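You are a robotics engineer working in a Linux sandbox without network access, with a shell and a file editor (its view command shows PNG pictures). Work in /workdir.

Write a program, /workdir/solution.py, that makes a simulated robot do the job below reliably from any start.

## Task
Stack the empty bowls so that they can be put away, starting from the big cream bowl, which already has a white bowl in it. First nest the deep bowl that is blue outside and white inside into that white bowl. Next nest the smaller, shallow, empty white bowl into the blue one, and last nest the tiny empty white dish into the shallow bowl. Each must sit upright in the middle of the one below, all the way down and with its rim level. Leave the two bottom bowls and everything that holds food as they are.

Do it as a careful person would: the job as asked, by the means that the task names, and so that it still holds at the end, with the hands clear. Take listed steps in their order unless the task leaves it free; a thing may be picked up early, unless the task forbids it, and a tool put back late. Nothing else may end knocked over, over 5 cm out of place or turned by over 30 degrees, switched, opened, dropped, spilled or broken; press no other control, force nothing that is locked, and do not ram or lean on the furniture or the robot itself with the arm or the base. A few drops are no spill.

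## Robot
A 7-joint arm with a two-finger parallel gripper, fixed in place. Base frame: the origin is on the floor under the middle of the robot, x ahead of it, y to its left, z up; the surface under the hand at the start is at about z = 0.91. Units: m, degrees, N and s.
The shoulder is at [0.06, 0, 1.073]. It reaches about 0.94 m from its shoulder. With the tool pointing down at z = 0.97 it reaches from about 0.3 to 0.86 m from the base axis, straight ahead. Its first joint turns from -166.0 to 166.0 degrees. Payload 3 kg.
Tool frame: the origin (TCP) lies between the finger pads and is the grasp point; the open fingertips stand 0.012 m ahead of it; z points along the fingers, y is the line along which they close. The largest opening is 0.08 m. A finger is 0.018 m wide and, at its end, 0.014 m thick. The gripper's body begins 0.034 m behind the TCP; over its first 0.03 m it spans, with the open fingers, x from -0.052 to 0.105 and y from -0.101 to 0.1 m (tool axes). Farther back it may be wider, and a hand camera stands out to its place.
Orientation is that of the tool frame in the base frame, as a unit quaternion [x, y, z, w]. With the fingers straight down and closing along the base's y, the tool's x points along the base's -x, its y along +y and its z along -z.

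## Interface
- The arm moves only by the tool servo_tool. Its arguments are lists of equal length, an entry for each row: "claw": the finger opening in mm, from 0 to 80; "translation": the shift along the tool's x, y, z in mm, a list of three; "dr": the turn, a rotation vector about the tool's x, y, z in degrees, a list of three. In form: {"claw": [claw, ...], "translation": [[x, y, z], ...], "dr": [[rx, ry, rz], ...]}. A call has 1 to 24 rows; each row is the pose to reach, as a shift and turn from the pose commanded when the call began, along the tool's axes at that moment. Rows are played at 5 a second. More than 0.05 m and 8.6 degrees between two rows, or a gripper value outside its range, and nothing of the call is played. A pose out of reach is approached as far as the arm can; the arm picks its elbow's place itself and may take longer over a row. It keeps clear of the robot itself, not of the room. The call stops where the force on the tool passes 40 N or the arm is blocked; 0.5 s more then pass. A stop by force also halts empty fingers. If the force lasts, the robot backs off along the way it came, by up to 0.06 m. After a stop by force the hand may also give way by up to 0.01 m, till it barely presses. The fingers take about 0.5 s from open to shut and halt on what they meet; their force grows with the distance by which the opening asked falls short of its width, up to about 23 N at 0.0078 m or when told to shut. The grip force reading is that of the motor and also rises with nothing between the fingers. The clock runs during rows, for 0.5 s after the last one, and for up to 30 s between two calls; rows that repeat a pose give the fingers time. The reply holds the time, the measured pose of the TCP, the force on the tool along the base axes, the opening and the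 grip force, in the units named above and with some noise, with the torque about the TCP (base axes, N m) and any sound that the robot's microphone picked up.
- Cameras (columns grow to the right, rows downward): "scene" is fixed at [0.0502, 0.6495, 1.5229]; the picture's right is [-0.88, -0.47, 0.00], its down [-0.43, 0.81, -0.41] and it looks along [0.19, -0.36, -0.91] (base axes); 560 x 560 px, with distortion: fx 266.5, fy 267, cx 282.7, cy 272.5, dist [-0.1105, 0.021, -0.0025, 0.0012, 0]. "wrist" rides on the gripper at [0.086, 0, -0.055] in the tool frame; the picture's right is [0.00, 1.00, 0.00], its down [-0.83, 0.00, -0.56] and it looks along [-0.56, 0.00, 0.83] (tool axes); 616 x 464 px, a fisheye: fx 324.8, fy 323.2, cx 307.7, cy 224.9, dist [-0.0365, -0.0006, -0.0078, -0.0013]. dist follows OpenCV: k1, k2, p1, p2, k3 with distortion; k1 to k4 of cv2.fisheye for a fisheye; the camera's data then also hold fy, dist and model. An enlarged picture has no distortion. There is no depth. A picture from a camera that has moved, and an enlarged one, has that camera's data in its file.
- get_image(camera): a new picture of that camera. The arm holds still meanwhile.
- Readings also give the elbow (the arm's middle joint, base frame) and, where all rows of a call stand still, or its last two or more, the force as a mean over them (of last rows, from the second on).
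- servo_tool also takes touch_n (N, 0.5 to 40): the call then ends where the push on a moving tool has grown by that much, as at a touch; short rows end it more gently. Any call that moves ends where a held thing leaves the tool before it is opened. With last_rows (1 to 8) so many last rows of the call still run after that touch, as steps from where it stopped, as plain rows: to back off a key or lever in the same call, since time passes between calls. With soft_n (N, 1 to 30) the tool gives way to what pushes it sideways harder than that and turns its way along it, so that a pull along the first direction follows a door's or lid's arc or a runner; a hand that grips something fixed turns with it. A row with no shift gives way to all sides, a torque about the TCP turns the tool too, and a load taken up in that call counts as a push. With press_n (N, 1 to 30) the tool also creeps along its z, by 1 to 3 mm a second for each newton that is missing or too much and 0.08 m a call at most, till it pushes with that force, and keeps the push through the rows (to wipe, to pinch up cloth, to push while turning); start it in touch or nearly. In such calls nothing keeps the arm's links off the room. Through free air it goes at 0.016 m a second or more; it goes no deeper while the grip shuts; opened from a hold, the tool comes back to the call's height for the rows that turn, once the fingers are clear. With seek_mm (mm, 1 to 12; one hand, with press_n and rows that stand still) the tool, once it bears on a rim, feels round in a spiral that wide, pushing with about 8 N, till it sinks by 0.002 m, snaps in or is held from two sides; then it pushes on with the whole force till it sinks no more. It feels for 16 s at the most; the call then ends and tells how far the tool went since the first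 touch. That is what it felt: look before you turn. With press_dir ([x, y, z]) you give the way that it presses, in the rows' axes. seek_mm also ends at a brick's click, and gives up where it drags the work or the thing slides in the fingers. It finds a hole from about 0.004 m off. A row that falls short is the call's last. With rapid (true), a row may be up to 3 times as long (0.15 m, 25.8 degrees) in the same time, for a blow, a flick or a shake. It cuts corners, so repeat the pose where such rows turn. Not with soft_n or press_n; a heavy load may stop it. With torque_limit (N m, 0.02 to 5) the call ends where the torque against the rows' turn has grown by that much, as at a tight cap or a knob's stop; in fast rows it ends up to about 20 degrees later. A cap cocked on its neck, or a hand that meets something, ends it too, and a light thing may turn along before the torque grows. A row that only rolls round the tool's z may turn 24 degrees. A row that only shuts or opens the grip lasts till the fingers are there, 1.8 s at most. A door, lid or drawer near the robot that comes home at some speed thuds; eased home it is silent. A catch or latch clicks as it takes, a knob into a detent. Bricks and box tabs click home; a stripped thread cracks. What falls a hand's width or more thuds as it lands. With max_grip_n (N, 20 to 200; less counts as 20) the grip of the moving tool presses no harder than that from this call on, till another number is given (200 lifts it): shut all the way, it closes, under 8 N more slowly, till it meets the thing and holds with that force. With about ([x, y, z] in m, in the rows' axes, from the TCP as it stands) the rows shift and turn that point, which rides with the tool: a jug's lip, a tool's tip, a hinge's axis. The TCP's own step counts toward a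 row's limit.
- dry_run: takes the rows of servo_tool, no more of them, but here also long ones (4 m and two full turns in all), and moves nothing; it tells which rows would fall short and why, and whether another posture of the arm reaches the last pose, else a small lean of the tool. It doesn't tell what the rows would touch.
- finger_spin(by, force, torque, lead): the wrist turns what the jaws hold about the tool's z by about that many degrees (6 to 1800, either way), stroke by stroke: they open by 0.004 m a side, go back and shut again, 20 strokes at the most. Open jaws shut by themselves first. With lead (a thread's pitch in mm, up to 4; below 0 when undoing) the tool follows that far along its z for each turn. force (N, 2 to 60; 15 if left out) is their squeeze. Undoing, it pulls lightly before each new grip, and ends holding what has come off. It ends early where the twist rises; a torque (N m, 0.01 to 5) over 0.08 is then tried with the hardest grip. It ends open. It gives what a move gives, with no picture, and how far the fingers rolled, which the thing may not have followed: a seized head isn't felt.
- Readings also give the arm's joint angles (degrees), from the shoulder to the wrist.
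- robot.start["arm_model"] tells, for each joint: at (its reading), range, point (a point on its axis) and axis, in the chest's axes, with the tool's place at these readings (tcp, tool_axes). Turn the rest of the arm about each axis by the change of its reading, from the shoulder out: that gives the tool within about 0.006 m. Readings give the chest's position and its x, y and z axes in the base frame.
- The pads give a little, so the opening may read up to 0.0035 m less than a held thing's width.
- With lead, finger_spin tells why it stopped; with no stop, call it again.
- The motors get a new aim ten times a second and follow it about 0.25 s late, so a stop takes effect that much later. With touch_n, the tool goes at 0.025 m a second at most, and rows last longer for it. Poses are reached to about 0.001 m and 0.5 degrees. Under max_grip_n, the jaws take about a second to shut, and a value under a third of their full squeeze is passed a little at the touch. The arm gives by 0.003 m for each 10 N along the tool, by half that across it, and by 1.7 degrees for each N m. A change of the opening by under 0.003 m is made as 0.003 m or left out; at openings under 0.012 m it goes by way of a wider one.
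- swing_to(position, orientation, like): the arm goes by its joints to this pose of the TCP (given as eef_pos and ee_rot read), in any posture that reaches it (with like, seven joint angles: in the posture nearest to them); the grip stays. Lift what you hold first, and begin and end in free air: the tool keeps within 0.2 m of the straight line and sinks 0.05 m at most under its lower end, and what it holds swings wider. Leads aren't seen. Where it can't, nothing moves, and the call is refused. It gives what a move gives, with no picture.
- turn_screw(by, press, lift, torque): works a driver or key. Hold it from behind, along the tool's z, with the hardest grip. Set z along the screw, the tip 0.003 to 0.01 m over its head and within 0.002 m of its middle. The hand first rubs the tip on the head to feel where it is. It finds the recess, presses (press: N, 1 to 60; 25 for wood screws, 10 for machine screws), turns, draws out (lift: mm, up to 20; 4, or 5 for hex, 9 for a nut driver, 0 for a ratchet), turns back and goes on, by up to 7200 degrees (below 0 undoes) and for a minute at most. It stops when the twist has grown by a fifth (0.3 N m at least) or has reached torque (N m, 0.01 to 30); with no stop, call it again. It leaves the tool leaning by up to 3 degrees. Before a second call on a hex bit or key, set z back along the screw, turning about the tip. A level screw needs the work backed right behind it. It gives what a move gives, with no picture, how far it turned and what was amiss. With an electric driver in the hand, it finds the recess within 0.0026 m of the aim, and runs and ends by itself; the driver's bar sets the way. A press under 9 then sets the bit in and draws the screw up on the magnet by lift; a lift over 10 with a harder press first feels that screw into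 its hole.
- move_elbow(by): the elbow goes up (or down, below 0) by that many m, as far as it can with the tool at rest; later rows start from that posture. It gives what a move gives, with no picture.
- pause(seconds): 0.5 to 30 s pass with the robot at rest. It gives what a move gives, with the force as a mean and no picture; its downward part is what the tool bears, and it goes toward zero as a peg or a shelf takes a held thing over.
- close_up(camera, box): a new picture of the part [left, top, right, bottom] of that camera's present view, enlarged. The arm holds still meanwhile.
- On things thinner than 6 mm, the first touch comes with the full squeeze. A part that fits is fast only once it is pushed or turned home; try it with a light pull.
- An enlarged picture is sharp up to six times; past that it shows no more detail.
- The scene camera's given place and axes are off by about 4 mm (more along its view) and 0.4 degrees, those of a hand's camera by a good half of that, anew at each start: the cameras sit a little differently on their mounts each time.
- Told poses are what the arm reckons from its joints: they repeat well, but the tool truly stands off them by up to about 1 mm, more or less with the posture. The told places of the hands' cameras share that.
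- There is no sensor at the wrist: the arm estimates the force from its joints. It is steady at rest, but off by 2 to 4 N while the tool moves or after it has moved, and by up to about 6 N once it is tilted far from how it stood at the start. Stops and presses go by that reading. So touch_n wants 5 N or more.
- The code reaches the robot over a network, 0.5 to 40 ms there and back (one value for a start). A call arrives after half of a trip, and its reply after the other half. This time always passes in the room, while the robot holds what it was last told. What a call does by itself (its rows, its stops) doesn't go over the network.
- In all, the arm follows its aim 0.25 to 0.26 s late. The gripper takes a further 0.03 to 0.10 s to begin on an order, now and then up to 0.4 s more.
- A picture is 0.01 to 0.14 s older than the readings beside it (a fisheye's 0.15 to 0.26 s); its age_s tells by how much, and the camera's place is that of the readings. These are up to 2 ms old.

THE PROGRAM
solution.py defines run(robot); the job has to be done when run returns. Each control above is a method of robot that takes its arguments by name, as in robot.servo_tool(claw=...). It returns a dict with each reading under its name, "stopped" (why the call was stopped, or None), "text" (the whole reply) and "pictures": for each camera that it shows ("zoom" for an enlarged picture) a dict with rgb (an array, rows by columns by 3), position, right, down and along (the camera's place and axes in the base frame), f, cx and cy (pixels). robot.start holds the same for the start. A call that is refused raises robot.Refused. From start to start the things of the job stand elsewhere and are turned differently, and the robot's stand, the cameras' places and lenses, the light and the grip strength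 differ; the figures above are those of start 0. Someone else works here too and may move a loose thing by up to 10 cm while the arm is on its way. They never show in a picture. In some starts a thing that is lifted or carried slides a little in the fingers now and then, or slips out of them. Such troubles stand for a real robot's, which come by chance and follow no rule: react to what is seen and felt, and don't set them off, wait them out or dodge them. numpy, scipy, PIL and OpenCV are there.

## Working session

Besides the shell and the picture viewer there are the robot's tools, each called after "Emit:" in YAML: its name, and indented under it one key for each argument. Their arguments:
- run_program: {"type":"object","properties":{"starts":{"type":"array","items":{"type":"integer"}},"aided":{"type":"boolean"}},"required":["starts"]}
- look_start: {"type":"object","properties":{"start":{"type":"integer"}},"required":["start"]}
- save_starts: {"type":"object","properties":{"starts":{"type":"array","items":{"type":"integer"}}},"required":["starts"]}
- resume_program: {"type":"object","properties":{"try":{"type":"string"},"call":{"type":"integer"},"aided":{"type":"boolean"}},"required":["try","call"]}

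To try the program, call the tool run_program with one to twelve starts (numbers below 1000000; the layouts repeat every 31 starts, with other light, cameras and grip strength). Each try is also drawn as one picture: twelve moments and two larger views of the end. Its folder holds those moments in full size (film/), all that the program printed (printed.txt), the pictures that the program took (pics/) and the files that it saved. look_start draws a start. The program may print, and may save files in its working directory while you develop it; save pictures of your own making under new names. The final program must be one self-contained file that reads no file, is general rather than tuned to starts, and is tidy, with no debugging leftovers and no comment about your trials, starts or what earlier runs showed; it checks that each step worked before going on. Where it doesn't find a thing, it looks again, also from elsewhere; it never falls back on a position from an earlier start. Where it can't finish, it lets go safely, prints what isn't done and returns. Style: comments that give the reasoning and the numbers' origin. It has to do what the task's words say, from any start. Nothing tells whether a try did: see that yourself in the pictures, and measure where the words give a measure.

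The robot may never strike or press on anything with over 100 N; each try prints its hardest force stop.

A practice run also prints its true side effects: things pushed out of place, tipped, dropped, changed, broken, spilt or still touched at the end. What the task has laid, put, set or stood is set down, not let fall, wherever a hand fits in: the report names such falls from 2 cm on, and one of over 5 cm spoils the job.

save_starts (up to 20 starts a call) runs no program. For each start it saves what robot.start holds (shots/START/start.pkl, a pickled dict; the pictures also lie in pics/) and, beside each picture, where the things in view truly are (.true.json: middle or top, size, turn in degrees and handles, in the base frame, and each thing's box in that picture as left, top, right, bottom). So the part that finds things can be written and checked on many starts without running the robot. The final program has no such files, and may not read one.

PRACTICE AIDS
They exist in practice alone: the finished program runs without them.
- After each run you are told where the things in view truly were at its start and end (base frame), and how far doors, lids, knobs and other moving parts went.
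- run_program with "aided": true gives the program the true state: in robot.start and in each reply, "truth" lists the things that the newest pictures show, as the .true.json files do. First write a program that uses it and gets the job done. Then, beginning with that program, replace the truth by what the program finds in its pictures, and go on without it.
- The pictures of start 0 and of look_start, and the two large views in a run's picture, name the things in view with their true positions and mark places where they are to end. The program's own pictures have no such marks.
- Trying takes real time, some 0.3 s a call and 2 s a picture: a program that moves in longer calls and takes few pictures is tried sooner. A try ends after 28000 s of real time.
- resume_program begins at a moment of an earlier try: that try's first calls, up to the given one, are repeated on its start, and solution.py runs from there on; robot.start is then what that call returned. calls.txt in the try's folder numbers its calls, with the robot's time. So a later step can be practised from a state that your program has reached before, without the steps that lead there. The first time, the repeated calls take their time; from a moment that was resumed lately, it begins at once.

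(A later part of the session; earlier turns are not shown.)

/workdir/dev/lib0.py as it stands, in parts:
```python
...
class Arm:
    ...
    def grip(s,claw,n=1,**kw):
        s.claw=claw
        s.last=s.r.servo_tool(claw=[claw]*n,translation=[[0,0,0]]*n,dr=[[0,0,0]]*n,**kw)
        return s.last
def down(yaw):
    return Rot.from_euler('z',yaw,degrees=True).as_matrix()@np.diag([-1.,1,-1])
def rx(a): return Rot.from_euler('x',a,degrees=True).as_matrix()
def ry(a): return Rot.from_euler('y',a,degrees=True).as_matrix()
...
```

View /workdir/pics/a.png

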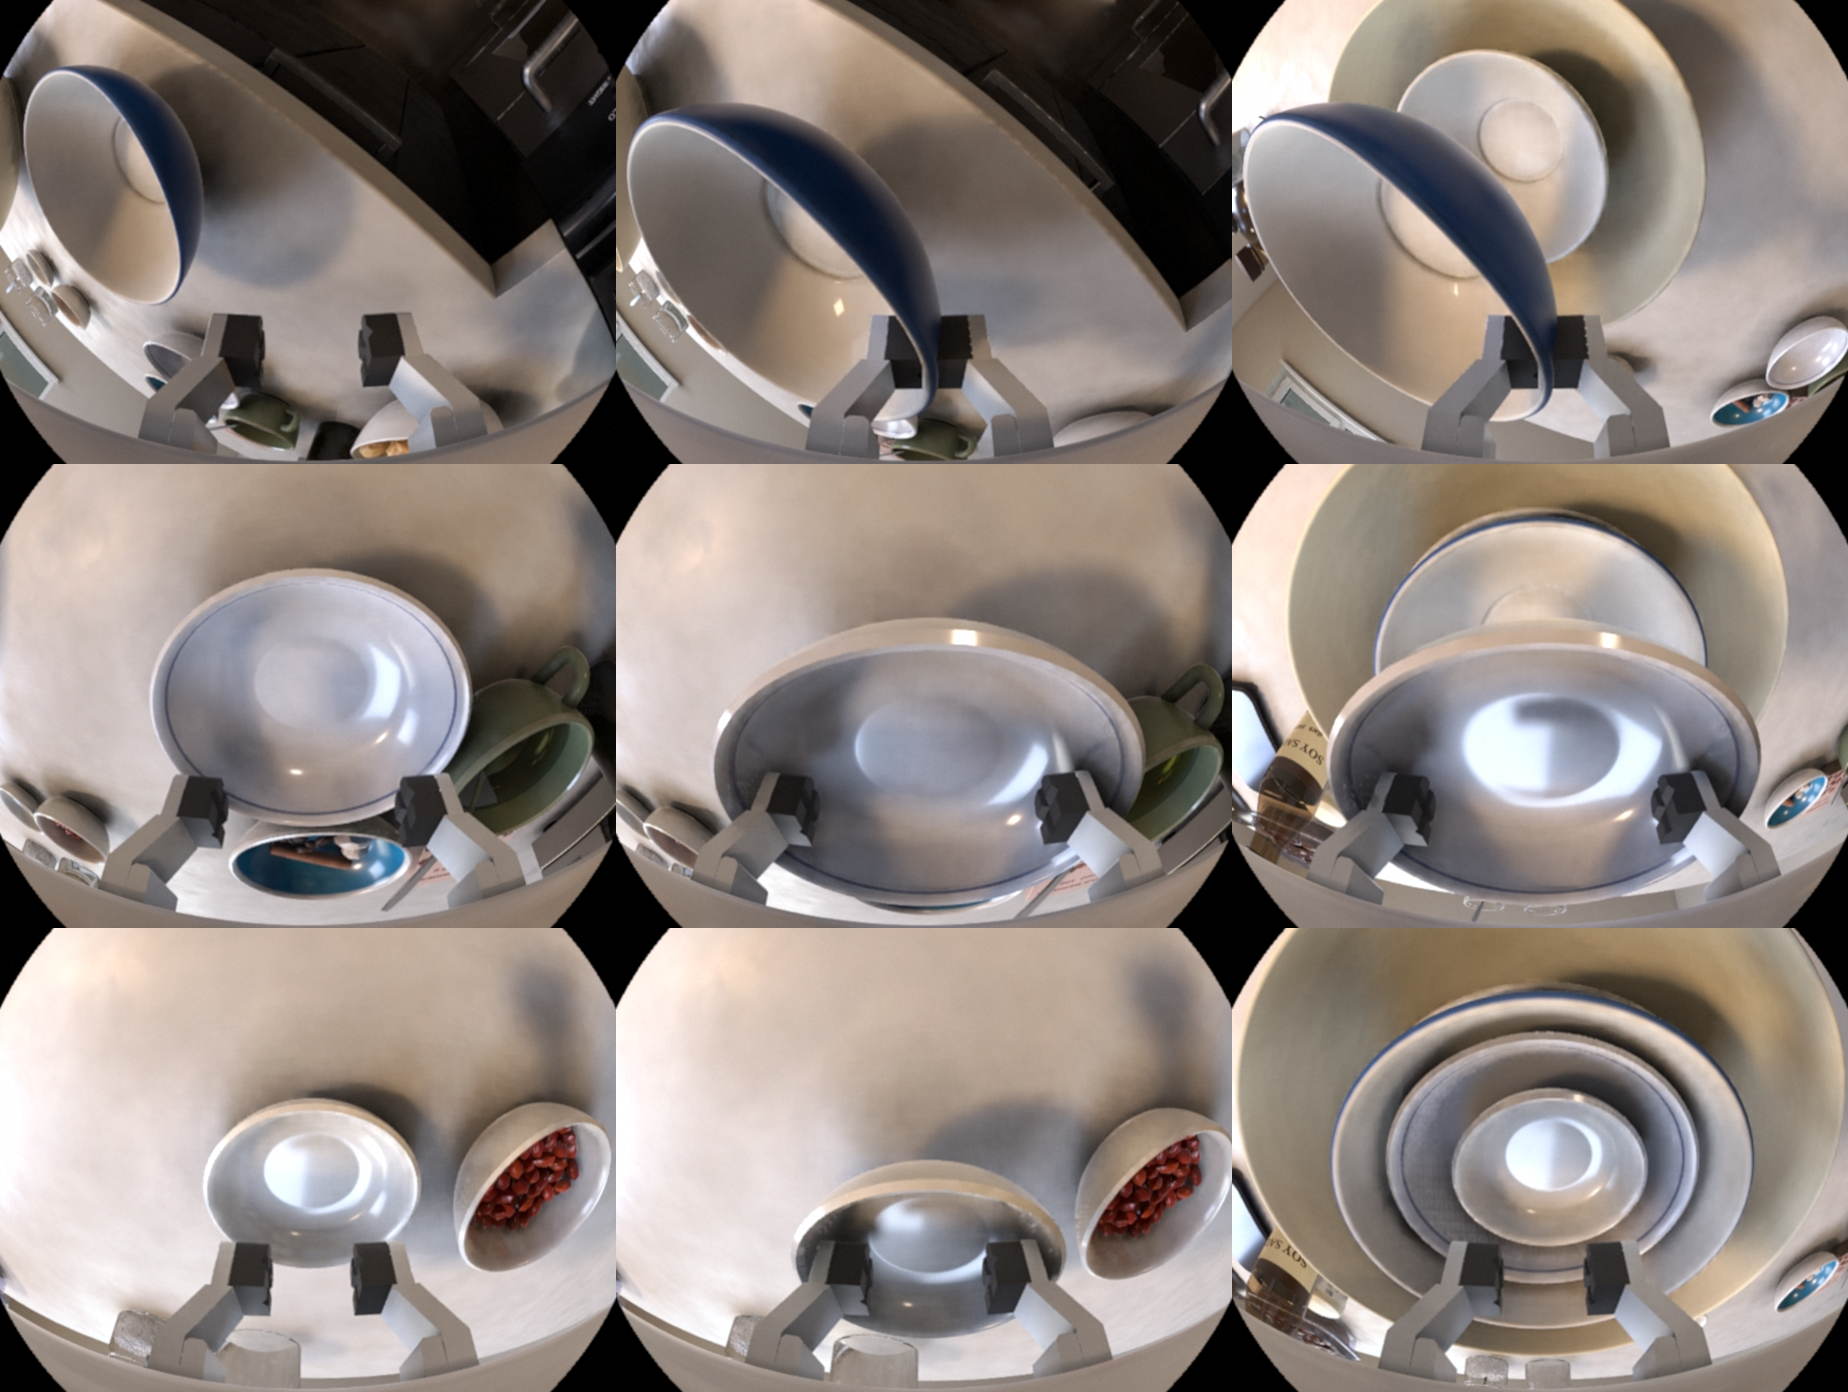

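```bash
cd /workdir; cat > dev/e4.py <<'E'
SH=np.array([0.06,0])
def ori(yaw,roll=0,pitch=0): return down(yaw)@ry(pitch)@rx(roll)
def az(p): return np.degrees(np.arctan2(p[1]-SH[1],p[0]-SH[0]))
class A2(Arm):
    def __init__(s,r):
        super().__init__(r); s.a=np.zeros(3)
    def go(s,p,a,claw=None,step=0.04,turn=7.5,**kw):
        if claw is not None: s.claw=claw
        p=np.array(p,float); a=np.array(a,float); p0=s.p; a0=s.a
        n=max(1,int(np.ceil(1.5*max(np.linalg.norm(p-p0)/step,np.linalg.norm(a-a0)/turn))))
        t=np.arange(1,n+1)/n; f=list(t*t*(3-2*t))+[1]
        for i in range(0,len(f),24):
            P,R=s.p,s.R; F=f[i:i+24]
            s.last=s.r.servo_tool(claw=[s.claw]*len(F),translation=[(1000*R.T@(p0+k*(p-p0)-P)).tolist() for k in F],dr=[Rot.from_matrix(R.T@ori(*(a0+k*(a-a0)))).as_rotvec(degrees=True).tolist() for k in F],**kw)
            if s.last['stopped']:
                print('STOP',s.last['stopped'][:150],s.last['eef_pos'],s.last['wrist_force']); 
                ks=np.linspace(0,1,101); k=ks[np.argmin([Rot.from_matrix(s.R.T@ori(*(a0+k*(a-a0)))).magnitude() for k in ks])]; s.a=a0+k*(a-a0)
                return False
        s.a=a
        if np.linalg.norm(s.p-p)>.004: print('SHORT',p,s.p,s.last['text'])
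        extra=set(s.last)-set(s.r.start)-{"joints allow a turn about the tool's z of"}
        if extra: print('EXTRA',{k:s.last[k] for k in extra})
        return True
def run(robot):
    a=A2(robot); log=[]; known={}
    def note(T):
        for t in T:
            if 'centre' not in t: continue
            if t['name']=='cereal bowl':
                k='white' if abs(t['centre'][2]-0.952)<.0025 and t.get('tilt',0)<9 else 'blue'
            else: k={'serving bowl':'cream','small white bowl':'sh','sauce dish':'dish'}.get(t['name'])
            if k: known[k]=t
    def snap(tag,cam='wrist'):
        r=robot.get_image(camera=cam); pic=r['pictures'][cam]; note(r['truth'])
        log.append(dict(tag=tag,cam=cam,pic={k:v for k,v in pic.items() if k!='rgb'},jpg=cv2.imencode('.png',pic['rgb'])[1],truth=r['truth'],known=dict(known),state={k:v for k,v in a.last.items() if k not in('pictures','truth')}))
    def show(tag,k):
        t=known[k]; print(tag,'t',a.last['t'],a.last['eef_pos'],'Fz',a.last['wrist_force'][2],'w',a.last['grip_width'],k,t['centre'],t.get('tilt'))
    def inspect(tag,c):
        d=np.array(c[:2])-SH; r=np.linalg.norm(d); y=az(c); u=d/r; v=np.array([-u[1],u[0]])
        rc=np.clip(r-.1,.33,.48)
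        for i,(du,dv) in enumerate([(0,-.07),(-.06,0),(0,.07)]):
            cam=SH+u*(rc+du+.02)+v*dv; an=[y,0,10]
            p=np.array([*cam,1.29])-ori(*an)@np.array([.086,0,-.055])
            a.go(p,an,claw=80); snap(f'{tag}{i}')
    try:
        note(robot.start['truth'])
        a.go([a.p[0],a.p[1],1.22],[0,0,0])
        inspect('first',[.35,.35] if 'cream' not in known and a.p[0]<.2 else [.45,.0] if 'cream' not in known else known['cream']['centre'])
        snap('scene0','scene')
        if 'cream' not in known: inspect('first2',[.35,-.3])
        for k,rw,h,depth,w0,w1,zr in [('blue',.0735,.068,.020,30,0,1.011),('sh',0,.041,.020,55,80,.992),('dish',0,.025,.011,22,80,.982)]:
            for attempt in range(3):
                c=np.array(known[k]['centre']); inspect(k+'_look',c)
                if attempt==0: snap(k+'_scene','scene')
                C=np.array(known['cream']['centre']); c=np.array(known[k]['centre'])
                def pose(c,zrim,yaw):
                    if k=='blue':
                        an=[yaw,18,0]; u=ori(yaw)[:,1]; R=ori(*an)
                        return np.array([*(c[:2]+u[:2]*rw),zrim])+R[:,2]*(depth-.012),an
                    return np.array([*c[:2],zrim-depth+.012]),[yaw,0,0]
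                yaw=az(c)+(20 if k=='blue' else 0)
                if k=='dish':
                    w=np.degrees(np.arctan2(*(C-c)[1::-1])); yaw=az(c)+45+(w-az(c)-45+180)%360-180; yaw=np.clip(yaw,az(c)-95,az(c)+185)
                for i in range(6):
                    c=np.array(known[k]['centre']); g,an=pose(c,.91+h,yaw)
                    if i==0: a.go([g[0],g[1],1.11],an,claw=w0); snap(k+'_high')
                    a.go(g-ori(*an)[:,2]*(depth+.025),an); snap(k+'_pre'); show('pre',k)
                    if np.linalg.norm(np.array(known[k]['centre'])-c)<.0015: break
                a.go(g,an,step=.012); snap(k+'_in'); a.grip(w1); snap(k+'_grip'); show('grip',k)
                held=lambda: (a.last['grip_width']>.0015 if k=='blue' else a.last['grip_width']<.078)
                ok=a.go([g[0],g[1],g[2]+.03],an,step=.012) and held(); snap(k+'_lift'); show('lift',k)
                zc=1.035+h
                ok=ok and a.go([g[0],g[1],zc],an,step=.025) and held()
                W=np.array(known['white']['centre']); g2,an2=pose(W,zr,az(W)+(20 if k=='blue' else 0))
                ok=ok and a.go([g2[0],g2[1],zc],an2,step=.03) and held(); snap(k+'_over'); show('over',k)
                if not ok:
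                    print('LOST',k,a.last['text']); a.last=robot.pause(seconds=1); snap(k+'_lost'); show('lost',k); a.grip(w0); a.go([a.p[0],a.p[1],1.12],a.a); continue
                W=np.array(known['white']['centre']); g2,an2=pose(W,zr,an2[0])
                a.go(g2+[0,0,.02],an2,step=.015); snap(k+'_near'); show('near',k)
                a.go(g2-[0,0,.003],an2,step=.005,touch_n=5); show('touch',k)
                a.grip(16 if k=='blue' else w0); a.go(a.p-a.R[:,2]*.05,an2,step=.012); snap(k+'_off'); show('off',k)
                a.go([a.p[0],a.p[1],1.15],an2); inspect(k+'_check',W); show('check',k)
                break
    finally:
        pickle.dump(log,open('log.pkl','wb'))
        for k in known: print('END',k,known[k]['centre'],known[k].get('tilt'))
E
python3 - <<'E'
import sys; sys.path.insert(0,'/workdir/dev')
from lib0 import *
exec(open('/workdir/dev/e4.py').read())
print(ori(0,18,0), ori(0)[:,1])
E
cat dev/lib0.py dev/e4.py > solution.py
```

```text
[[-1.          0.          0.        ]
 [ 0.          0.95105652 -0.30901699]
 [ 0.         -0.30901699 -0.95105652]] [0. 1. 0.]
```

Emit:
run_program:
  starts: [1,2,4,8]
  aided: true

```text
start 1: the program ran to its end; ended at 129 s after 109 calls; force stops 0; side effects: none; picture: runs/007_start1/film.png
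truly, at the start (base frame, m): cereal bowl middle [0.057, 0.523, 0.944], turned -45.0 degrees; rice bowl top [0.311, 0.382, 0.926], turned -45.0 degrees; small white bowl middle [0.1, 0.711, 0.931], turned -45.0 degrees; rice bowl top [0.057, 0.523, 0.918], turned -45.0 degrees; sauce dish middle [0.19, 0.61, 0.923], turned 137.0 degrees; white bowl top [0.1, 0.711, 0.916], turned -45.0 degrees; serving bowl middle [0.311, 0.382, 0.96], turned -45.0 degrees; cereal bowl middle [0.311, 0.382, 0.952], turned -45.0 degrees; lid middle [-0.045, 0.846, 1.163], turned -42.0 degrees; peeled chestnut middle [-0.122, 0.711, 0.952], turned -143.0 degrees; peeled chestnut middle [-0.102, 0.741, 0.962], turned -152.0 degrees; peeled chestnut middle [-0.147, 0.707, 0.963], turned -159.0 degrees; peeled chestnut middle [-0.125, 0.736, 0.966], turned -50.0 degrees; teaspoon middle [0.077, 0.803, 0.95], turned 7.0 degrees; peeled chestnut middle [-0.11, 0.736, 0.944], turned 19.0 degrees; peeled chestnut middle [-0.14, 0.706, 0.94], turned -28.0 degrees
truly, at the end (base frame, m): cereal bowl middle [0.311, 0.382, 0.977], turned -83.0 degrees; rice bowl top [0.311, 0.382, 0.926], turned -45.0 degrees; small white bowl middle [0.311, 0.382, 0.972], turned -75.0 degrees; rice bowl top [0.311, 0.382, 0.951], turned -83.0 degrees; sauce dish middle [0.308, 0.383, 0.969], turned -67.0 degrees; white bowl top [0.311, 0.382, 0.957], turned -75.0 degrees; serving bowl middle [0.311, 0.382, 0.96], turned -45.0 degrees; cereal bowl middle [0.311, 0.382, 0.952], turned -45.0 degrees; lid middle [0.522, 0.327, 1.093], turned -45.0 degrees; soy sauce bottle middle [0.522, 0.327, 1.004], turned -45.0 degrees; goji berry dish middle [0.364, 0.682, 0.928], turned -45.0 degrees
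truly, parts that move: dial turns from 0 (shut) to 355 (open) degrees: 0 at the start, 0 to 0 on the way, 0 at the end
 1.0006] Fz -1.9 w 0.0039 blue [0.057, 0.521, 0.974] 1
over t 26.1 [0.2422, 0.3999, 1.1034] Fz 0.0 w 0.0032 blue [0.311, 0.383, 1.077] 3
near t 28.7 [0.2416, 0.3984, 1.0236] Fz -0.1 w 0.0032 blue [0.31, 0.381, 0.996] 3
STOP stopped in row 7: the force on the tool changed by as much as was asked; the commanded pose now lies on the row's line, as far along as the tool got [0.2419, 0.3979, 1.0066] [0.1, 1.2, -0.9]
touch t 30.5 [0.2419, 0.3979, 1.0066] Fz -0.9 w 0.0032 blue [0.31, 0.381, 0.996] 3
off t 33.5 [0.2269, 0.4016, 1.0543] Fz -0.2 w 0.0161 blue [0.31, 0.381, 0.977] 0
check t 40.3 [0.2496, 0.4168, 1.2205] Fz 1.3 w 0.08 blue [0.31, 0.381, 0.977] 0
pre t 49.7 [0.1005, 0.7106, 0.9884] Fz 2.5 w 0.055 sh [0.1, 0.711, 0.931] 0
grip t 57.2 [0.1005, 0.7107, 0.9437] Fz 5.4 w 0.0731 sh [0.1, 0.711, 0.931] 0
lift t 58.7 [0.0993, 0.7115, 0.972] Fz -1.6 w 0.0731 sh [0.099, 0.711, 0.959] 0
over t 65.6 [0.3124, 0.3824, 1.0744] Fz -1.1 w 0.0734 sh [0.312, 0.383, 1.061] 0
near t 67.9 [0.3109, 0.3823, 1.0038] Fz -0.4 w 0.0734 sh [0.311, 0.382, 0.991] 0
STOP stopped in row 7: the force on the tool changed by as much as was asked; the commanded pose now lies on the row's line, as far along as the tool got [0.3109, 0.3825, 0.9849] [1.5, 0.4, 1.2]
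touch t 69.9 [0.3109, 0.3825, 0.9849] Fz 1.2 w 0.0734 sh [0.311, 0.382, 0.991] 0
off t 72.9 [0.3109, 0.382, 1.0353] Fz 1.7 w 0.0554 sh [0.311, 0.382, 0.972] 0
check t 79.2 [0.2503, 0.4166, 1.2213] Fz 1.8 w 0.08 sh [0.311, 0.382, 0.972] 0
pre t 94.9 [0.1898, 0.6104, 0.972] Fz 1.5 w 0.0219 dish [0.19, 0.61, 0.923] 0
grip t 102.2 [0.19, 0.6099, 0.9363] Fz 1.7 w 0.038 dish [0.19, 0.61, 0.923] 1
lift t 103.7 [0.1902, 0.6101, 0.9657] Fz 0.4 w 0.0382 dish [0.19, 0.61, 0.952] 1
over t 115.2 [0.311, 0.3826, 1.06] Fz -0.1 w 0.0391 dish [0.31, 0.383, 1.046] 1
near t 117.2 [0.3114, 0.3819, 1.0026] Fz 1.9 w 0.0393 dish [0.311, 0.382, 0.988] 1
STOP stopped in row 7: the force on the tool changed by as much as was asked; the commanded pose now lies on the row's line, as far along as the tool got [0.3107, 0.3821, 0.9847] [-0.8, -0.3, 3.1]
touch t 119.1 [0.3107, 0.3821, 0.9847] Fz 3.1 w 0.0398 dish [0.311, 0.382, 0.988] 1
off t 122.4 [0.3103, 0.3822, 1.0345] Fz -1.1 w 0.0219 dish [0.308, 0.383, 0.969] 0
check t 128.7 [0.2498, 0.4166, 1.2207] Fz 3.0 w 0.0798 dish [0.308, 0.383, 0.969] 0
END blue [0.311, 0.382, 0.977] 0
END sh [0.311, 0.382, 0.972] 0
END dish [0.308, 0.383, 0.969] 0
END cream [0.311, 0.382, 0.96] 0
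END white [0.311, 0.382, 0.952] 0

start 2: the program ran to its end; ended at 133 s after 109 calls; force stops 0; side effects: none; picture: runs/007_start2/film.png
truly, at the start (base frame, m): cereal bowl middle [0.399, 0.376, 0.944], turned 81.0 degrees; rice bowl top [0.49, 0.0, 0.926], turned -90.0 degrees; small white bowl middle [0.573, 0.382, 0.931], turned -90.0 degrees; rice bowl top [0.399, 0.376, 0.918], turned 81.0 degrees; sauce dish middle [0.705, 0.068, 0.923], turned -73.0 degrees; white bowl top [0.573, 0.382, 0.916], turned -90.0 degrees; lid middle [0.566, 0.58, 1.163], turned -87.0 degrees; serving bowl middle [0.49, 0.0, 0.96], turned -90.0 degrees; cereal bowl middle [0.49, 0.0, 0.952], turned -90.0 degrees
truly, at the end (base frame, m): cereal bowl middle [0.491, 0.001, 0.977], turned 34.0 degrees; rice bowl top [0.49, 0.0, 0.926], turned -90.0 degrees; small white bowl middle [0.491, 0.001, 0.971], turned -127.0 degrees; rice bowl top [0.491, 0.001, 0.951], turned 34.0 degrees; sauce dish middle [0.49, 0.006, 0.969], turned 96.0 degrees; white bowl top [0.491, 0.001, 0.957], turned -127.0 degrees; serving bowl middle [0.49, 0.0, 0.96], turned -90.0 degrees; cereal bowl middle [0.49, 0.0, 0.952], turned -90.0 degrees; lid middle [0.6, -0.188, 1.093], turned -90.0 degrees; soy sauce bottle middle [0.6, -0.188, 1.004], turned -90.0 degrees; goji berry dish middle [0.74, 0.175, 0.928], turned -90.0 degrees; dial middle [0.7, -0.22, 0.958], turned to 0.0 degrees (shut 0.0, open 355.0)
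truly, parts that move: dial turns from 0 (shut) to 355 (open) degrees: 0 at the start, 0 to 0 on the way, 0 at the end
Fz -3.7 w 0.0046 blue [0.398, 0.378, 0.973] 0
over t 28.4 [0.4655, 0.0665, 1.1035] Fz -4.6 w 0.0046 blue [0.49, 0.001, 1.076] 0
near t 31.0 [0.4648, 0.0662, 1.0237] Fz -2.8 w 0.0046 blue [0.49, 0.001, 0.997] 0
STOP stopped in row 7: the force on the tool changed by as much as was asked; the commanded pose now lies on the row's line, as far along as the tool got [0.4654, 0.0671, 1.0035] [0.3, 1.6, -2.9]
touch t 33.0 [0.4654, 0.0671, 1.0035] Fz -2.9 w 0.0046 blue [0.49, 0.001, 0.997] 0
off t 36.1 [0.4603, 0.0812, 1.0508] Fz -1.3 w 0.0155 blue [0.491, 0.002, 0.977] 0
check t 43.0 [0.4855, 0.0697, 1.2205] Fz 0.0 w 0.0798 blue [0.491, 0.002, 0.977] 0
pre t 52.5 [0.5728, 0.3822, 0.9876] Fz 1.2 w 0.0548 sh [0.573, 0.382, 0.931] 0
grip t 60.0 [0.5727, 0.3819, 0.9441] Fz 2.7 w 0.0722 sh [0.573, 0.382, 0.931] 0
lift t 61.6 [0.5733, 0.3822, 0.9716] Fz -1.8 w 0.0722 sh [0.573, 0.382, 0.958] 0
over t 68.5 [0.4906, 0.0005, 1.0772] Fz -1.9 w 0.0725 sh [0.491, 0.0, 1.064] 0
near t 70.9 [0.4897, -0.0004, 1.0037] Fz -0.1 w 0.0725 sh [0.49, 0.0, 0.99] 0
STOP stopped in row 8: the force on the tool changed by as much as was asked; the commanded pose now lies on the row's line, as far along as the tool got [0.4906, 0.0006, 0.9849] [-1.1, 0.6, 0.7]
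touch t 73.1 [0.4906, 0.0006, 0.9849] Fz 0.7 w 0.0727 sh [0.49, 0.0, 0.99] 0
off t 76.3 [0.4902, 0.0006, 1.0346] Fz -0.1 w 0.0552 sh [0.491, 0.001, 0.971] 0
check t 82.8 [0.4853, 0.0702, 1.2199] Fz 0.0 w 0.08 sh [0.491, 0.001, 0.971] 0
pre t 99.1 [0.7048, 0.0679, 0.9714] Fz 0.1 w 0.0216 dish [0.705, 0.068, 0.923] 0
grip t 106.4 [0.7047, 0.0685, 0.9361] Fz -0.1 w 0.0365 dish [0.705, 0.069, 0.923] 0
lift t 108.0 [0.7052, 0.0679, 0.9663] Fz -1.0 w 0.0365 dish [0.705, 0.068, 0.952] 1
over t 119.2 [0.49, -0.0006, 1.0595] Fz -0.9 w 0.0374 dish [0.49, 0.0, 1.045] 1
near t 121.1 [0.4904, 0.0002, 1.0034] Fz -1.1 w 0.0376 dish [0.49, 0.001, 0.989] 1
STOP stopped in row 8: the force on the tool changed by as much as was asked; the commanded pose now lies on the row's line, as far along as the tool got [0.4901, -0.0002, 0.9839] [-0.4, 0.9, 1.4]
touch t 123.3 [0.4901, -0.0002, 0.9839] Fz 1.4 w 0.0376 dish [0.49, 0.001, 0.989] 1
off t 126.3 [0.4895, -0.0002, 1.0337] Fz -0.1 w 0.0216 dish [0.49, 0.006, 0.969] 0
check t 132.8 [0.4849, 0.0695, 1.2207] Fz -0.8 w 0.0798 dish [0.49, 0.006, 0.969] 0
END blue [0.491, 0.001, 0.977] 0
END sh [0.491, 0.001, 0.971] 0
END dish [0.49, 0.006, 0.969] 0
END cream [0.49, 0.0, 0.96] 0
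END white [0.49, 0.0, 0.952] 0

start 4: the program crashed; ended at 4 s after 4 calls; force stops 0; side effects: none; picture: runs/007_start4/film.png
truly, at the start (base frame, m): cereal bowl middle [0.042, 0.54, 0.944], turned -64.0 degrees; rice bowl top [0.346, 0.417, 0.926], turned -45.0 degrees; small white bowl middle [0.135, 0.746, 0.931], turned -45.0 degrees; rice bowl top [0.042, 0.54, 0.918], turned -64.0 degrees; sauce dish middle [0.218, 0.598, 0.923], turned -16.0 degrees; white bowl top [0.135, 0.746, 0.916], turned -45.0 degrees; spring onion piece middle [-0.343, 0.559, 0.954], turned 22.0 degrees; spring onion piece middle [-0.358, 0.558, 0.955], turned 28.0 degrees; ginger slice middle [-0.375, 0.544, 0.952], turned -45.0 degrees; garlic clove middle [-0.398, 0.53, 0.954], turned -114.0 degrees; spring onion piece middle [-0.377, 0.564, 0.956], turned -164.0 degrees; clay pot middle [-0.389, 0.601, 0.993], turned -45.0 degrees; front right burner knob middle [-0.248, 0.477, 0.866], turned to 180.0 degrees (shut 0.0, open 270.0); spring onion piece middle [-0.43, 0.542, 0.959], turned 140.0 degrees; ginger slice middle [-0.443, 0.529, 0.963], turned -56.0 degrees; rear right burner knob middle [-0.331, 0.394, 0.866], turned to 0.0 degrees (shut 0.0, open 270.0)
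truly, at the end (base frame, m): cereal bowl middle [0.042, 0.54, 0.944], turned -64.0 degrees; rice bowl top [0.346, 0.417, 0.926], turned -45.0 degrees; small white bowl middle [0.135, 0.746, 0.931], turned -45.0 degrees; rice bowl top [0.042, 0.54, 0.918], turned -64.0 degrees; sauce dish middle [0.218, 0.598, 0.923], turned -16.0 degrees; white bowl top [0.135, 0.746, 0.916], turned -45.0 degrees; front right burner knob middle [-0.248, 0.477, 0.866], turned to 180.0 degrees (shut 0.0, open 270.0); spring onion piece middle [-0.343, 0.559, 0.954], turned 22.0 degrees; rear right burner knob middle [-0.331, 0.394, 0.866], turned to 0.0 degrees (shut 0.0, open 270.0); spring onion piece middle [-0.358, 0.558, 0.955], turned 28.0 degrees; ginger slice middle [-0.375, 0.544, 0.952], turned -45.0 degrees
truly, parts that move: front right burner knob turns from 0 (shut) to 270 (open) degrees: 180 at the start, 180 to 180 on the way, 180 at the end; rear right burner knob turns from 0 (shut) to 270 (open) degrees: 0 at the start, 0 to 0 on the way, 0 at the end
SHORT [0.40080254 0.30159861 1.22090183] [-0.0715  0.3483  1.2208] t: 3.8
eef_pos: [-0.0715, 0.3483, 1.2208]
ee_rot: [-0.09, 0.996, -0.001, -0.018]
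wrist_force: [0.7, -0.3, -0.4]
ft_torque: [0.12, -0.04, 0.14]
grip_width: 0.08
gripper_force: 0.3
joint angles: [34.2, -59.8, 43.9, 125.5, 39.7, 103.3, 59.6]
elbow: [-0.1729, -0.09, 1.283]
out of reach, approached as far as the arm can: row 7 (row 7: the arm would meet the robot's body; short by 0.008 m and 1.0 degrees)
joints allow a turn about the tool's z of: [70.0, 0.0]
chest position: [-0.0, 0.0002, 1.073]
chest axes: [[1.0, 0.0, 0.0], [0.0, 1.0, -0.0001], [0.0, 0.0001, 1.0]]
EXTRA {'out of reach, approached as far as the arm can': "row 7 (row 7: the arm would meet the robot's body; short by 0.008 m and 1.0 degrees)"}
END blue [0.042, 0.54, 0.944] 0
END sh [0.135, 0.746, 0.931] 0
END dish [0.218, 0.598, 0.923] 0
Traceback (most recent call last):
  File "solution.py", line 94, in run
    inspect('first',[.35,.35] if 'cream' not in known and a.p[0]<.2 else [.45,.0] if 'cream' not in known else known['cream']['centre'])
    ~~~~~~~^^^^^^^^^^^^^^^^^^^^^^^^^^^^^^^^^^^^^^^^^^^^^^^^^^^^^^^^^^^^^^^^^^^^^^^^^^^^^^^^^^^^^^^^^^^^^^^^^^^^^^^^^^^^^^^^^^^^^^^^^^^^^
  File "solution.py", line 90, in inspect
    a.go(p,an,claw=80); snap(f'{tag}{i}')
    ~~~~^^^^^^^^^^^^^^
  File "solution.py", line 60, in go
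    s.last=s.r.servo_tool(claw=[s.claw]*len(F),translation=[(1000*R.T@(p0+k*(p-p0)-P)).tolist() for k in F],dr=[Rot.from_matrix(R.T@ori(*(a0+k*(a-a0)))).as_rotvec(degrees=True).tolist() for k in F],**kw)
           ~~~~~~~~~~~~~~^^^^^^^^^^^^^^^^^^^^^^^^^^^^^^^^^^^^^^^^^^^^^^^^^^^^^^^^^^^^^^^^^^^^^^^^^^^^^^^^^^^^^^^^^^^^^^^^^^^^^^^^^^^^^^^^^^^^^^^^^^^^^^^^^^^^^^^^^^^^^^^^^^^^^^^^^^^^^^^^^^^^^^^^^^^^^^^^^^
Refused: row 1 steps farther than a row can; nothing moved

start 8: the program ran to its end; ended at 134 s after 109 calls; force stops 0; side effects: none; picture: runs/007_start8/film.png
truly, at the start (base frame, m): cereal bowl middle [0.374, 0.467, 0.944], turned -177.0 degrees; rice bowl top [0.49, 0.05, 0.926], turned -90.0 degrees; small white bowl middle [0.573, 0.432, 0.931], turned -90.0 degrees; rice bowl top [0.374, 0.467, 0.918], turned -177.0 degrees; sauce dish middle [0.62, 0.296, 0.923], turned -68.0 degrees; white bowl top [0.573, 0.432, 0.916], turned -90.0 degrees; peeled chestnut middle [0.396, 0.604, 0.963], turned 156.0 degrees; spring onion piece middle [0.103, 0.637, 0.954], turned -23.0 degrees; peeled chestnut middle [0.403, 0.627, 0.973], turned 91.0 degrees; peeled chestnut middle [0.416, 0.589, 0.952], turned 172.0 degrees; peeled chestnut middle [0.374, 0.614, 0.944], turned 96.0 degrees; spring onion piece middle [0.092, 0.648, 0.955], turned -17.0 degrees; peeled chestnut middle [0.433, 0.609, 0.966], turned -95.0 degrees; lid middle [0.566, 0.63, 1.163], turned -87.0 degrees; peeled chestnut middle [0.399, 0.655, 0.973], turned 37.0 degrees; peeled chestnut middle [0.383, 0.652, 0.959], turned 155.0 degrees
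truly, at the end (base frame, m): cereal bowl middle [0.49, 0.051, 0.977], turned 132.0 degrees; rice bowl top [0.49, 0.05, 0.926], turned -90.0 degrees; small white bowl middle [0.491, 0.051, 0.971], turned -124.0 degrees; rice bowl top [0.49, 0.051, 0.951], turned 132.0 degrees; sauce dish middle [0.49, 0.053, 0.969], turned 87.0 degrees; white bowl top [0.491, 0.051, 0.957], turned -124.0 degrees; serving bowl middle [0.49, 0.05, 0.96], turned -90.0 degrees; cereal bowl middle [0.49, 0.05, 0.952], turned -90.0 degrees; lid middle [0.6, -0.138, 1.093], turned -90.0 degrees; soy sauce bottle middle [0.6, -0.138, 1.004], turned -90.0 degrees; goji berry dish middle [0.74, 0.225, 0.928], turned -90.0 degrees; dial middle [0.7, -0.17, 0.958], turned to 0.0 degrees (shut 0.0, open 355.0)
truly, parts that move: front right burner knob turns from 0 (shut) to 270 (open) degrees: 180 at the start, 180 to 180 on the way, 180 at the end; dial turns from 0 (shut) to 355 (open) degrees: 0 at the start, 0 to 0 on the way, 0 at the end; cutlery drawer slides from 0 (shut) to 420 (open) mm: 0 at the start, 0 to 0 on the way, 0 at the end
.3048, 0.484, 1.0002] Fz -3.4 w 0.0043 blue [0.372, 0.466, 0.973] 1
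over t 30.7 [0.4585, 0.1135, 1.1036] Fz -2.9 w 0.0043 blue [0.488, 0.05, 1.077] 0
near t 33.2 [0.4587, 0.1134, 1.0231] Fz -1.4 w 0.0043 blue [0.489, 0.05, 0.997] 1
STOP stopped in row 7: the force on the tool changed by as much as was asked; the commanded pose now lies on the row's line, as far along as the tool got [0.4586, 0.1139, 1.0032] [1.5, 0.1, -1.9]
touch t 35.2 [0.4586, 0.1139, 1.0032] Fz -1.9 w 0.0043 blue [0.489, 0.05, 0.997] 1
off t 38.2 [0.4511, 0.1277, 1.0507] Fz 0.3 w 0.0163 blue [0.489, 0.051, 0.977] 0
check t 44.9 [0.4775, 0.119, 1.2204] Fz 0.3 w 0.08 blue [0.489, 0.051, 0.977] 0
pre t 54.1 [0.5726, 0.4321, 0.9881] Fz 0.7 w 0.055 sh [0.573, 0.432, 0.931] 0
grip t 61.6 [0.5726, 0.4319, 0.9442] Fz 1.0 w 0.0731 sh [0.573, 0.432, 0.931] 0
lift t 63.1 [0.5734, 0.432, 0.9721] Fz -1.8 w 0.0732 sh [0.574, 0.432, 0.959] 0
over t 70.0 [0.4909, 0.0506, 1.0753] Fz -1.0 w 0.0733 sh [0.491, 0.051, 1.062] 0
near t 72.3 [0.4898, 0.0502, 1.004] Fz -1.5 w 0.0733 sh [0.49, 0.05, 0.991] 0
STOP stopped in row 7: the force on the tool changed by as much as was asked; the commanded pose now lies on the row's line, as far along as the tool got [0.4902, 0.0503, 0.985] [-0.5, 0.5, 0.7]
touch t 74.3 [0.4902, 0.0503, 0.985] Fz 0.7 w 0.0733 sh [0.49, 0.05, 0.991] 0
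off t 77.5 [0.4898, 0.0496, 1.0354] Fz -0.2 w 0.0553 sh [0.491, 0.05, 0.971] 1
check t 83.8 [0.477, 0.1193, 1.2206] Fz -0.2 w 0.08 sh [0.491, 0.05, 0.971] 1
pre t 99.5 [0.6194, 0.2955, 0.9717] Fz -0.1 w 0.0218 dish [0.62, 0.296, 0.923] 0
grip t 106.8 [0.62, 0.2961, 0.9362] Fz 1.4 w 0.0376 dish [0.62, 0.296, 0.923] 0
lift t 108.3 [0.6197, 0.296, 0.9663] Fz -0.2 w 0.0376 dish [0.62, 0.296, 0.952] 1
over t 120.3 [0.4897, 0.0502, 1.0603] Fz -0.5 w 0.0382 dish [0.49, 0.05, 1.046] 0
near t 122.2 [0.49, 0.0499, 1.0028] Fz 0.6 w 0.0384 dish [0.49, 0.05, 0.989] 1
STOP stopped in row 8: the force on the tool changed by as much as was asked; the commanded pose now lies on the row's line, as far along as the tool got [0.4902, 0.0499, 0.9838] [2.5, 0.7, 0.6]
touch t 124.3 [0.4902, 0.0499, 0.9838] Fz 0.6 w 0.0387 dish [0.49, 0.05, 0.989] 1
off t 127.3 [0.4902, 0.05, 1.034] Fz 1.1 w 0.0217 dish [0.49, 0.053, 0.969] 1
check t 133.6 [0.4779, 0.1189, 1.2207] Fz -0.4 w 0.0796 dish [0.49, 0.053, 0.969] 1
END blue [0.49, 0.051, 0.977] 0
END sh [0.491, 0.051, 0.971] 1
END dish [0.49, 0.053, 0.969] 1
END cream [0.49, 0.05, 0.96] 0
END white [0.49, 0.05, 0.952] 0
```

```bash
cd /workdir
python3 - <<'E'
import pickle,numpy as np
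for i in range(40):
    s=pickle.load(open(f'shots/{i}/start.pkl','rb'))
    p=s['eef_pos']; a=np.degrees(np.arctan2(p[1],p[0]-.06))
    if a>95 or i<3: print(i,p,round(a),s['joint angles'],s['elbow'],s['ee_rot'])
E
```

```text
0 [0.2277, 0.4715, 1.2295] 70 [69.1, -10.9, 1.2, 107.5, 0.2, 83.4, 70.2] [0.0661, 0.021, 1.3991] [-0.001, 1.0, 0.0, 0.0]
1 [0.107, 0.4661, 1.204] 84 [67.1, -17.4, 14.8, 117.2, 4.5, 79.7, 80.4] [0.0339, -0.009, 1.398] [0.0, 1.0, 0.0, 0.0]
2 [0.467, 0.2097, 1.3018] 27 [24.7, -16.0, 2.1, 101.9, 0.6, 94.0, 26.8] [0.052, -0.0, 1.3991] [0.0, 1.0, 0.0, 0.0]
3 [-0.0259, 0.4844, 1.2337] 100 [47.8, -18.2, 44.3, 108.0, 12.6, 85.4, 89.5] [-0.0111, 0.0071, 1.392] [-0.001, 1.0, 0.0, 0.0]
4 [-0.1962, 0.3605, 1.2731] 125 [53.8, -37.8, 48.8, 108.3, 27.8, 97.6, 99.8] [-0.079, -0.085, 1.3559] [-0.001, 1.0, 0.001, -0.001]
7 [-0.1236, 0.3689, 1.1782] 116 [47.8, -48.3, 49.2, 127.5, 34.4, 89.1, 84.6] [-0.1208, -0.106, 1.3231] [-0.002, 1.0, 0.0, 0.0]
9 [-0.0864, 0.4012, 1.2487] 110 [86.7, -24.8, 18.1, 116.5, 7.6, 87.2, 102.9] [0.0311, -0.06, 1.3931] [0.0, 1.0, 0.0, -0.001]
10 [-0.1677, 0.4664, 1.1781] 116 [103.9, -8.0, 11.4, 111.8, 1.6, 76.1, 114.7] [0.0362, 0.031, 1.3967] [0.0, 1.0, 0.0, 0.0]
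15 [-0.1652, 0.3377, 1.2107] 124 [53.2, -49.5, 47.1, 123.4, 34.0, 94.3, 91.0] [-0.1101, -0.127, 1.3209] [-0.001, 1.0, 0.0, 0.0]
16 [-0.171, 0.3731, 1.2236] 122 [53.2, -39.7, 49.2, 117.2, 28.9, 91.2, 95.6] [-0.0859, -0.0909, 1.3502] [0.001, 1.0, 0.0, 0.001]
25 [0.0188, 0.3849, 1.2575] 96 [65.3, -33.1, 22.0, 120.5, 11.7, 90.6, 84.0] [-0.0129, -0.085, 1.3801] [0.0, 1.0, 0.0, 0.001]
27 [-0.1665, 0.5344, 1.2763] 113 [127.1, 5.9, -15.3, 81.0, 1.6, 93.2, 111.9] [0.01, 0.102, 1.3789] [-0.001, 1.0, 0.0, 0.0]
32 [-0.0426, 0.4831, 1.2127] 102 [51.2, -17.8, 43.7, 111.0, 12.3, 82.3, 91.8] [-0.0088, 0.0052, 1.3919] [-0.001, 1.0, -0.001, 0.0]
```

View /workdir/runs/007_start4/film.png

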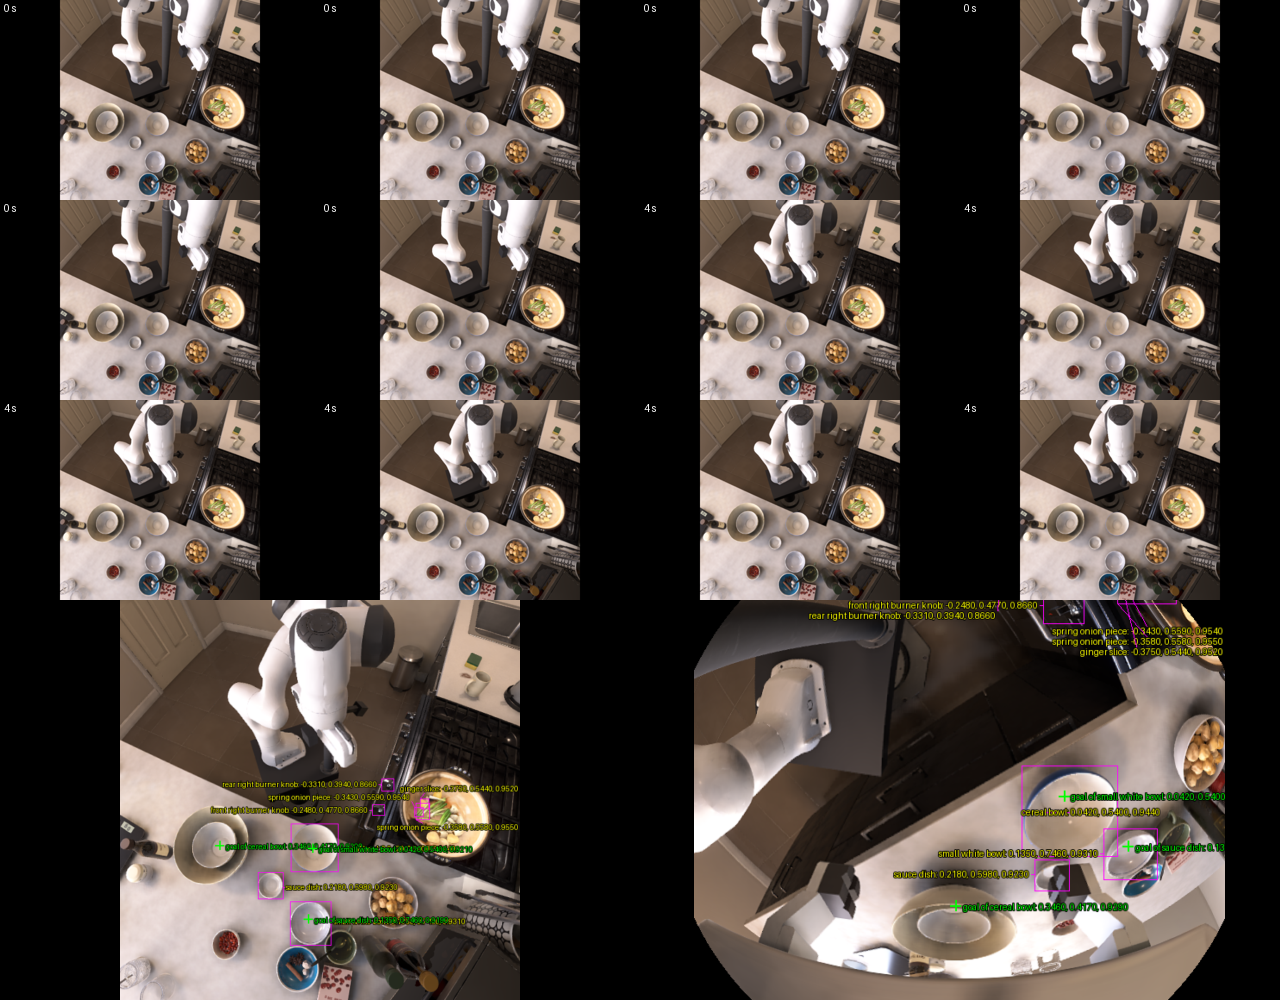

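```bash
cd /workdir; python3 - <<'E'
s=open('dev/e4.py').read()
s=s[:s.index("def run(robot)")]
s+='''
def run(robot):
    a=A2(robot)
    P,R=a.p,a.R
    def rows(poses): return dict(claw=[80]*len(poses),translation=[(1000*R.T@(p-P)).tolist() for p,_ in poses],dr=[Rot.from_matrix(R.T@r).as_rotvec(degrees=True).tolist() for _,r in poses])
    tgt=np.array([.4,.3,1.22])
    r=robot.dry_run(**rows([(P+k*(tgt-P),ori(41*k)) for k in np.linspace(0,1,12)[1:]])); print({k:v for k,v in r.items() if k not in('text','truth')})
    a0=az(P); r0=np.linalg.norm(P[:2]-SH)
    def pol(a,r,z): return np.array([*(SH+r*np.array([np.cos(np.radians(a)),np.sin(np.radians(a))])),z])
    poses=[(pol(a0,r0+k*(.52-r0),P[2]+k*(1.22-P[2])),ori(30*k)) for k in (.5,1)]+[(pol(a0+k*(41-a0),.52,1.22),ori(30+11*k)) for k in np.linspace(0,1,12)[1:]]
    r=robot.dry_run(**rows(poses)); print({k:v for k,v in r.items() if k not in('text','truth')})
    r=robot.dry_run(**rows([(pol(60,.9,.95),ori(60))])); print({k:v for k,v in r.items() if k not in('text','truth')})
    r=robot.swing_to(position=pol(80,.52,1.24).tolist(),orientation=Rot.from_matrix(ori(80)).as_quat().tolist(),like=[80,-10,0,105,0,85,0]); print(r['t'],r['eef_pos'],r['joint angles'],r['stopped'])
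'''
open('dev/e5.py','w').write(s)
E
cat dev/lib0.py dev/e5.py > solution.py
```

```text
(no output)
```

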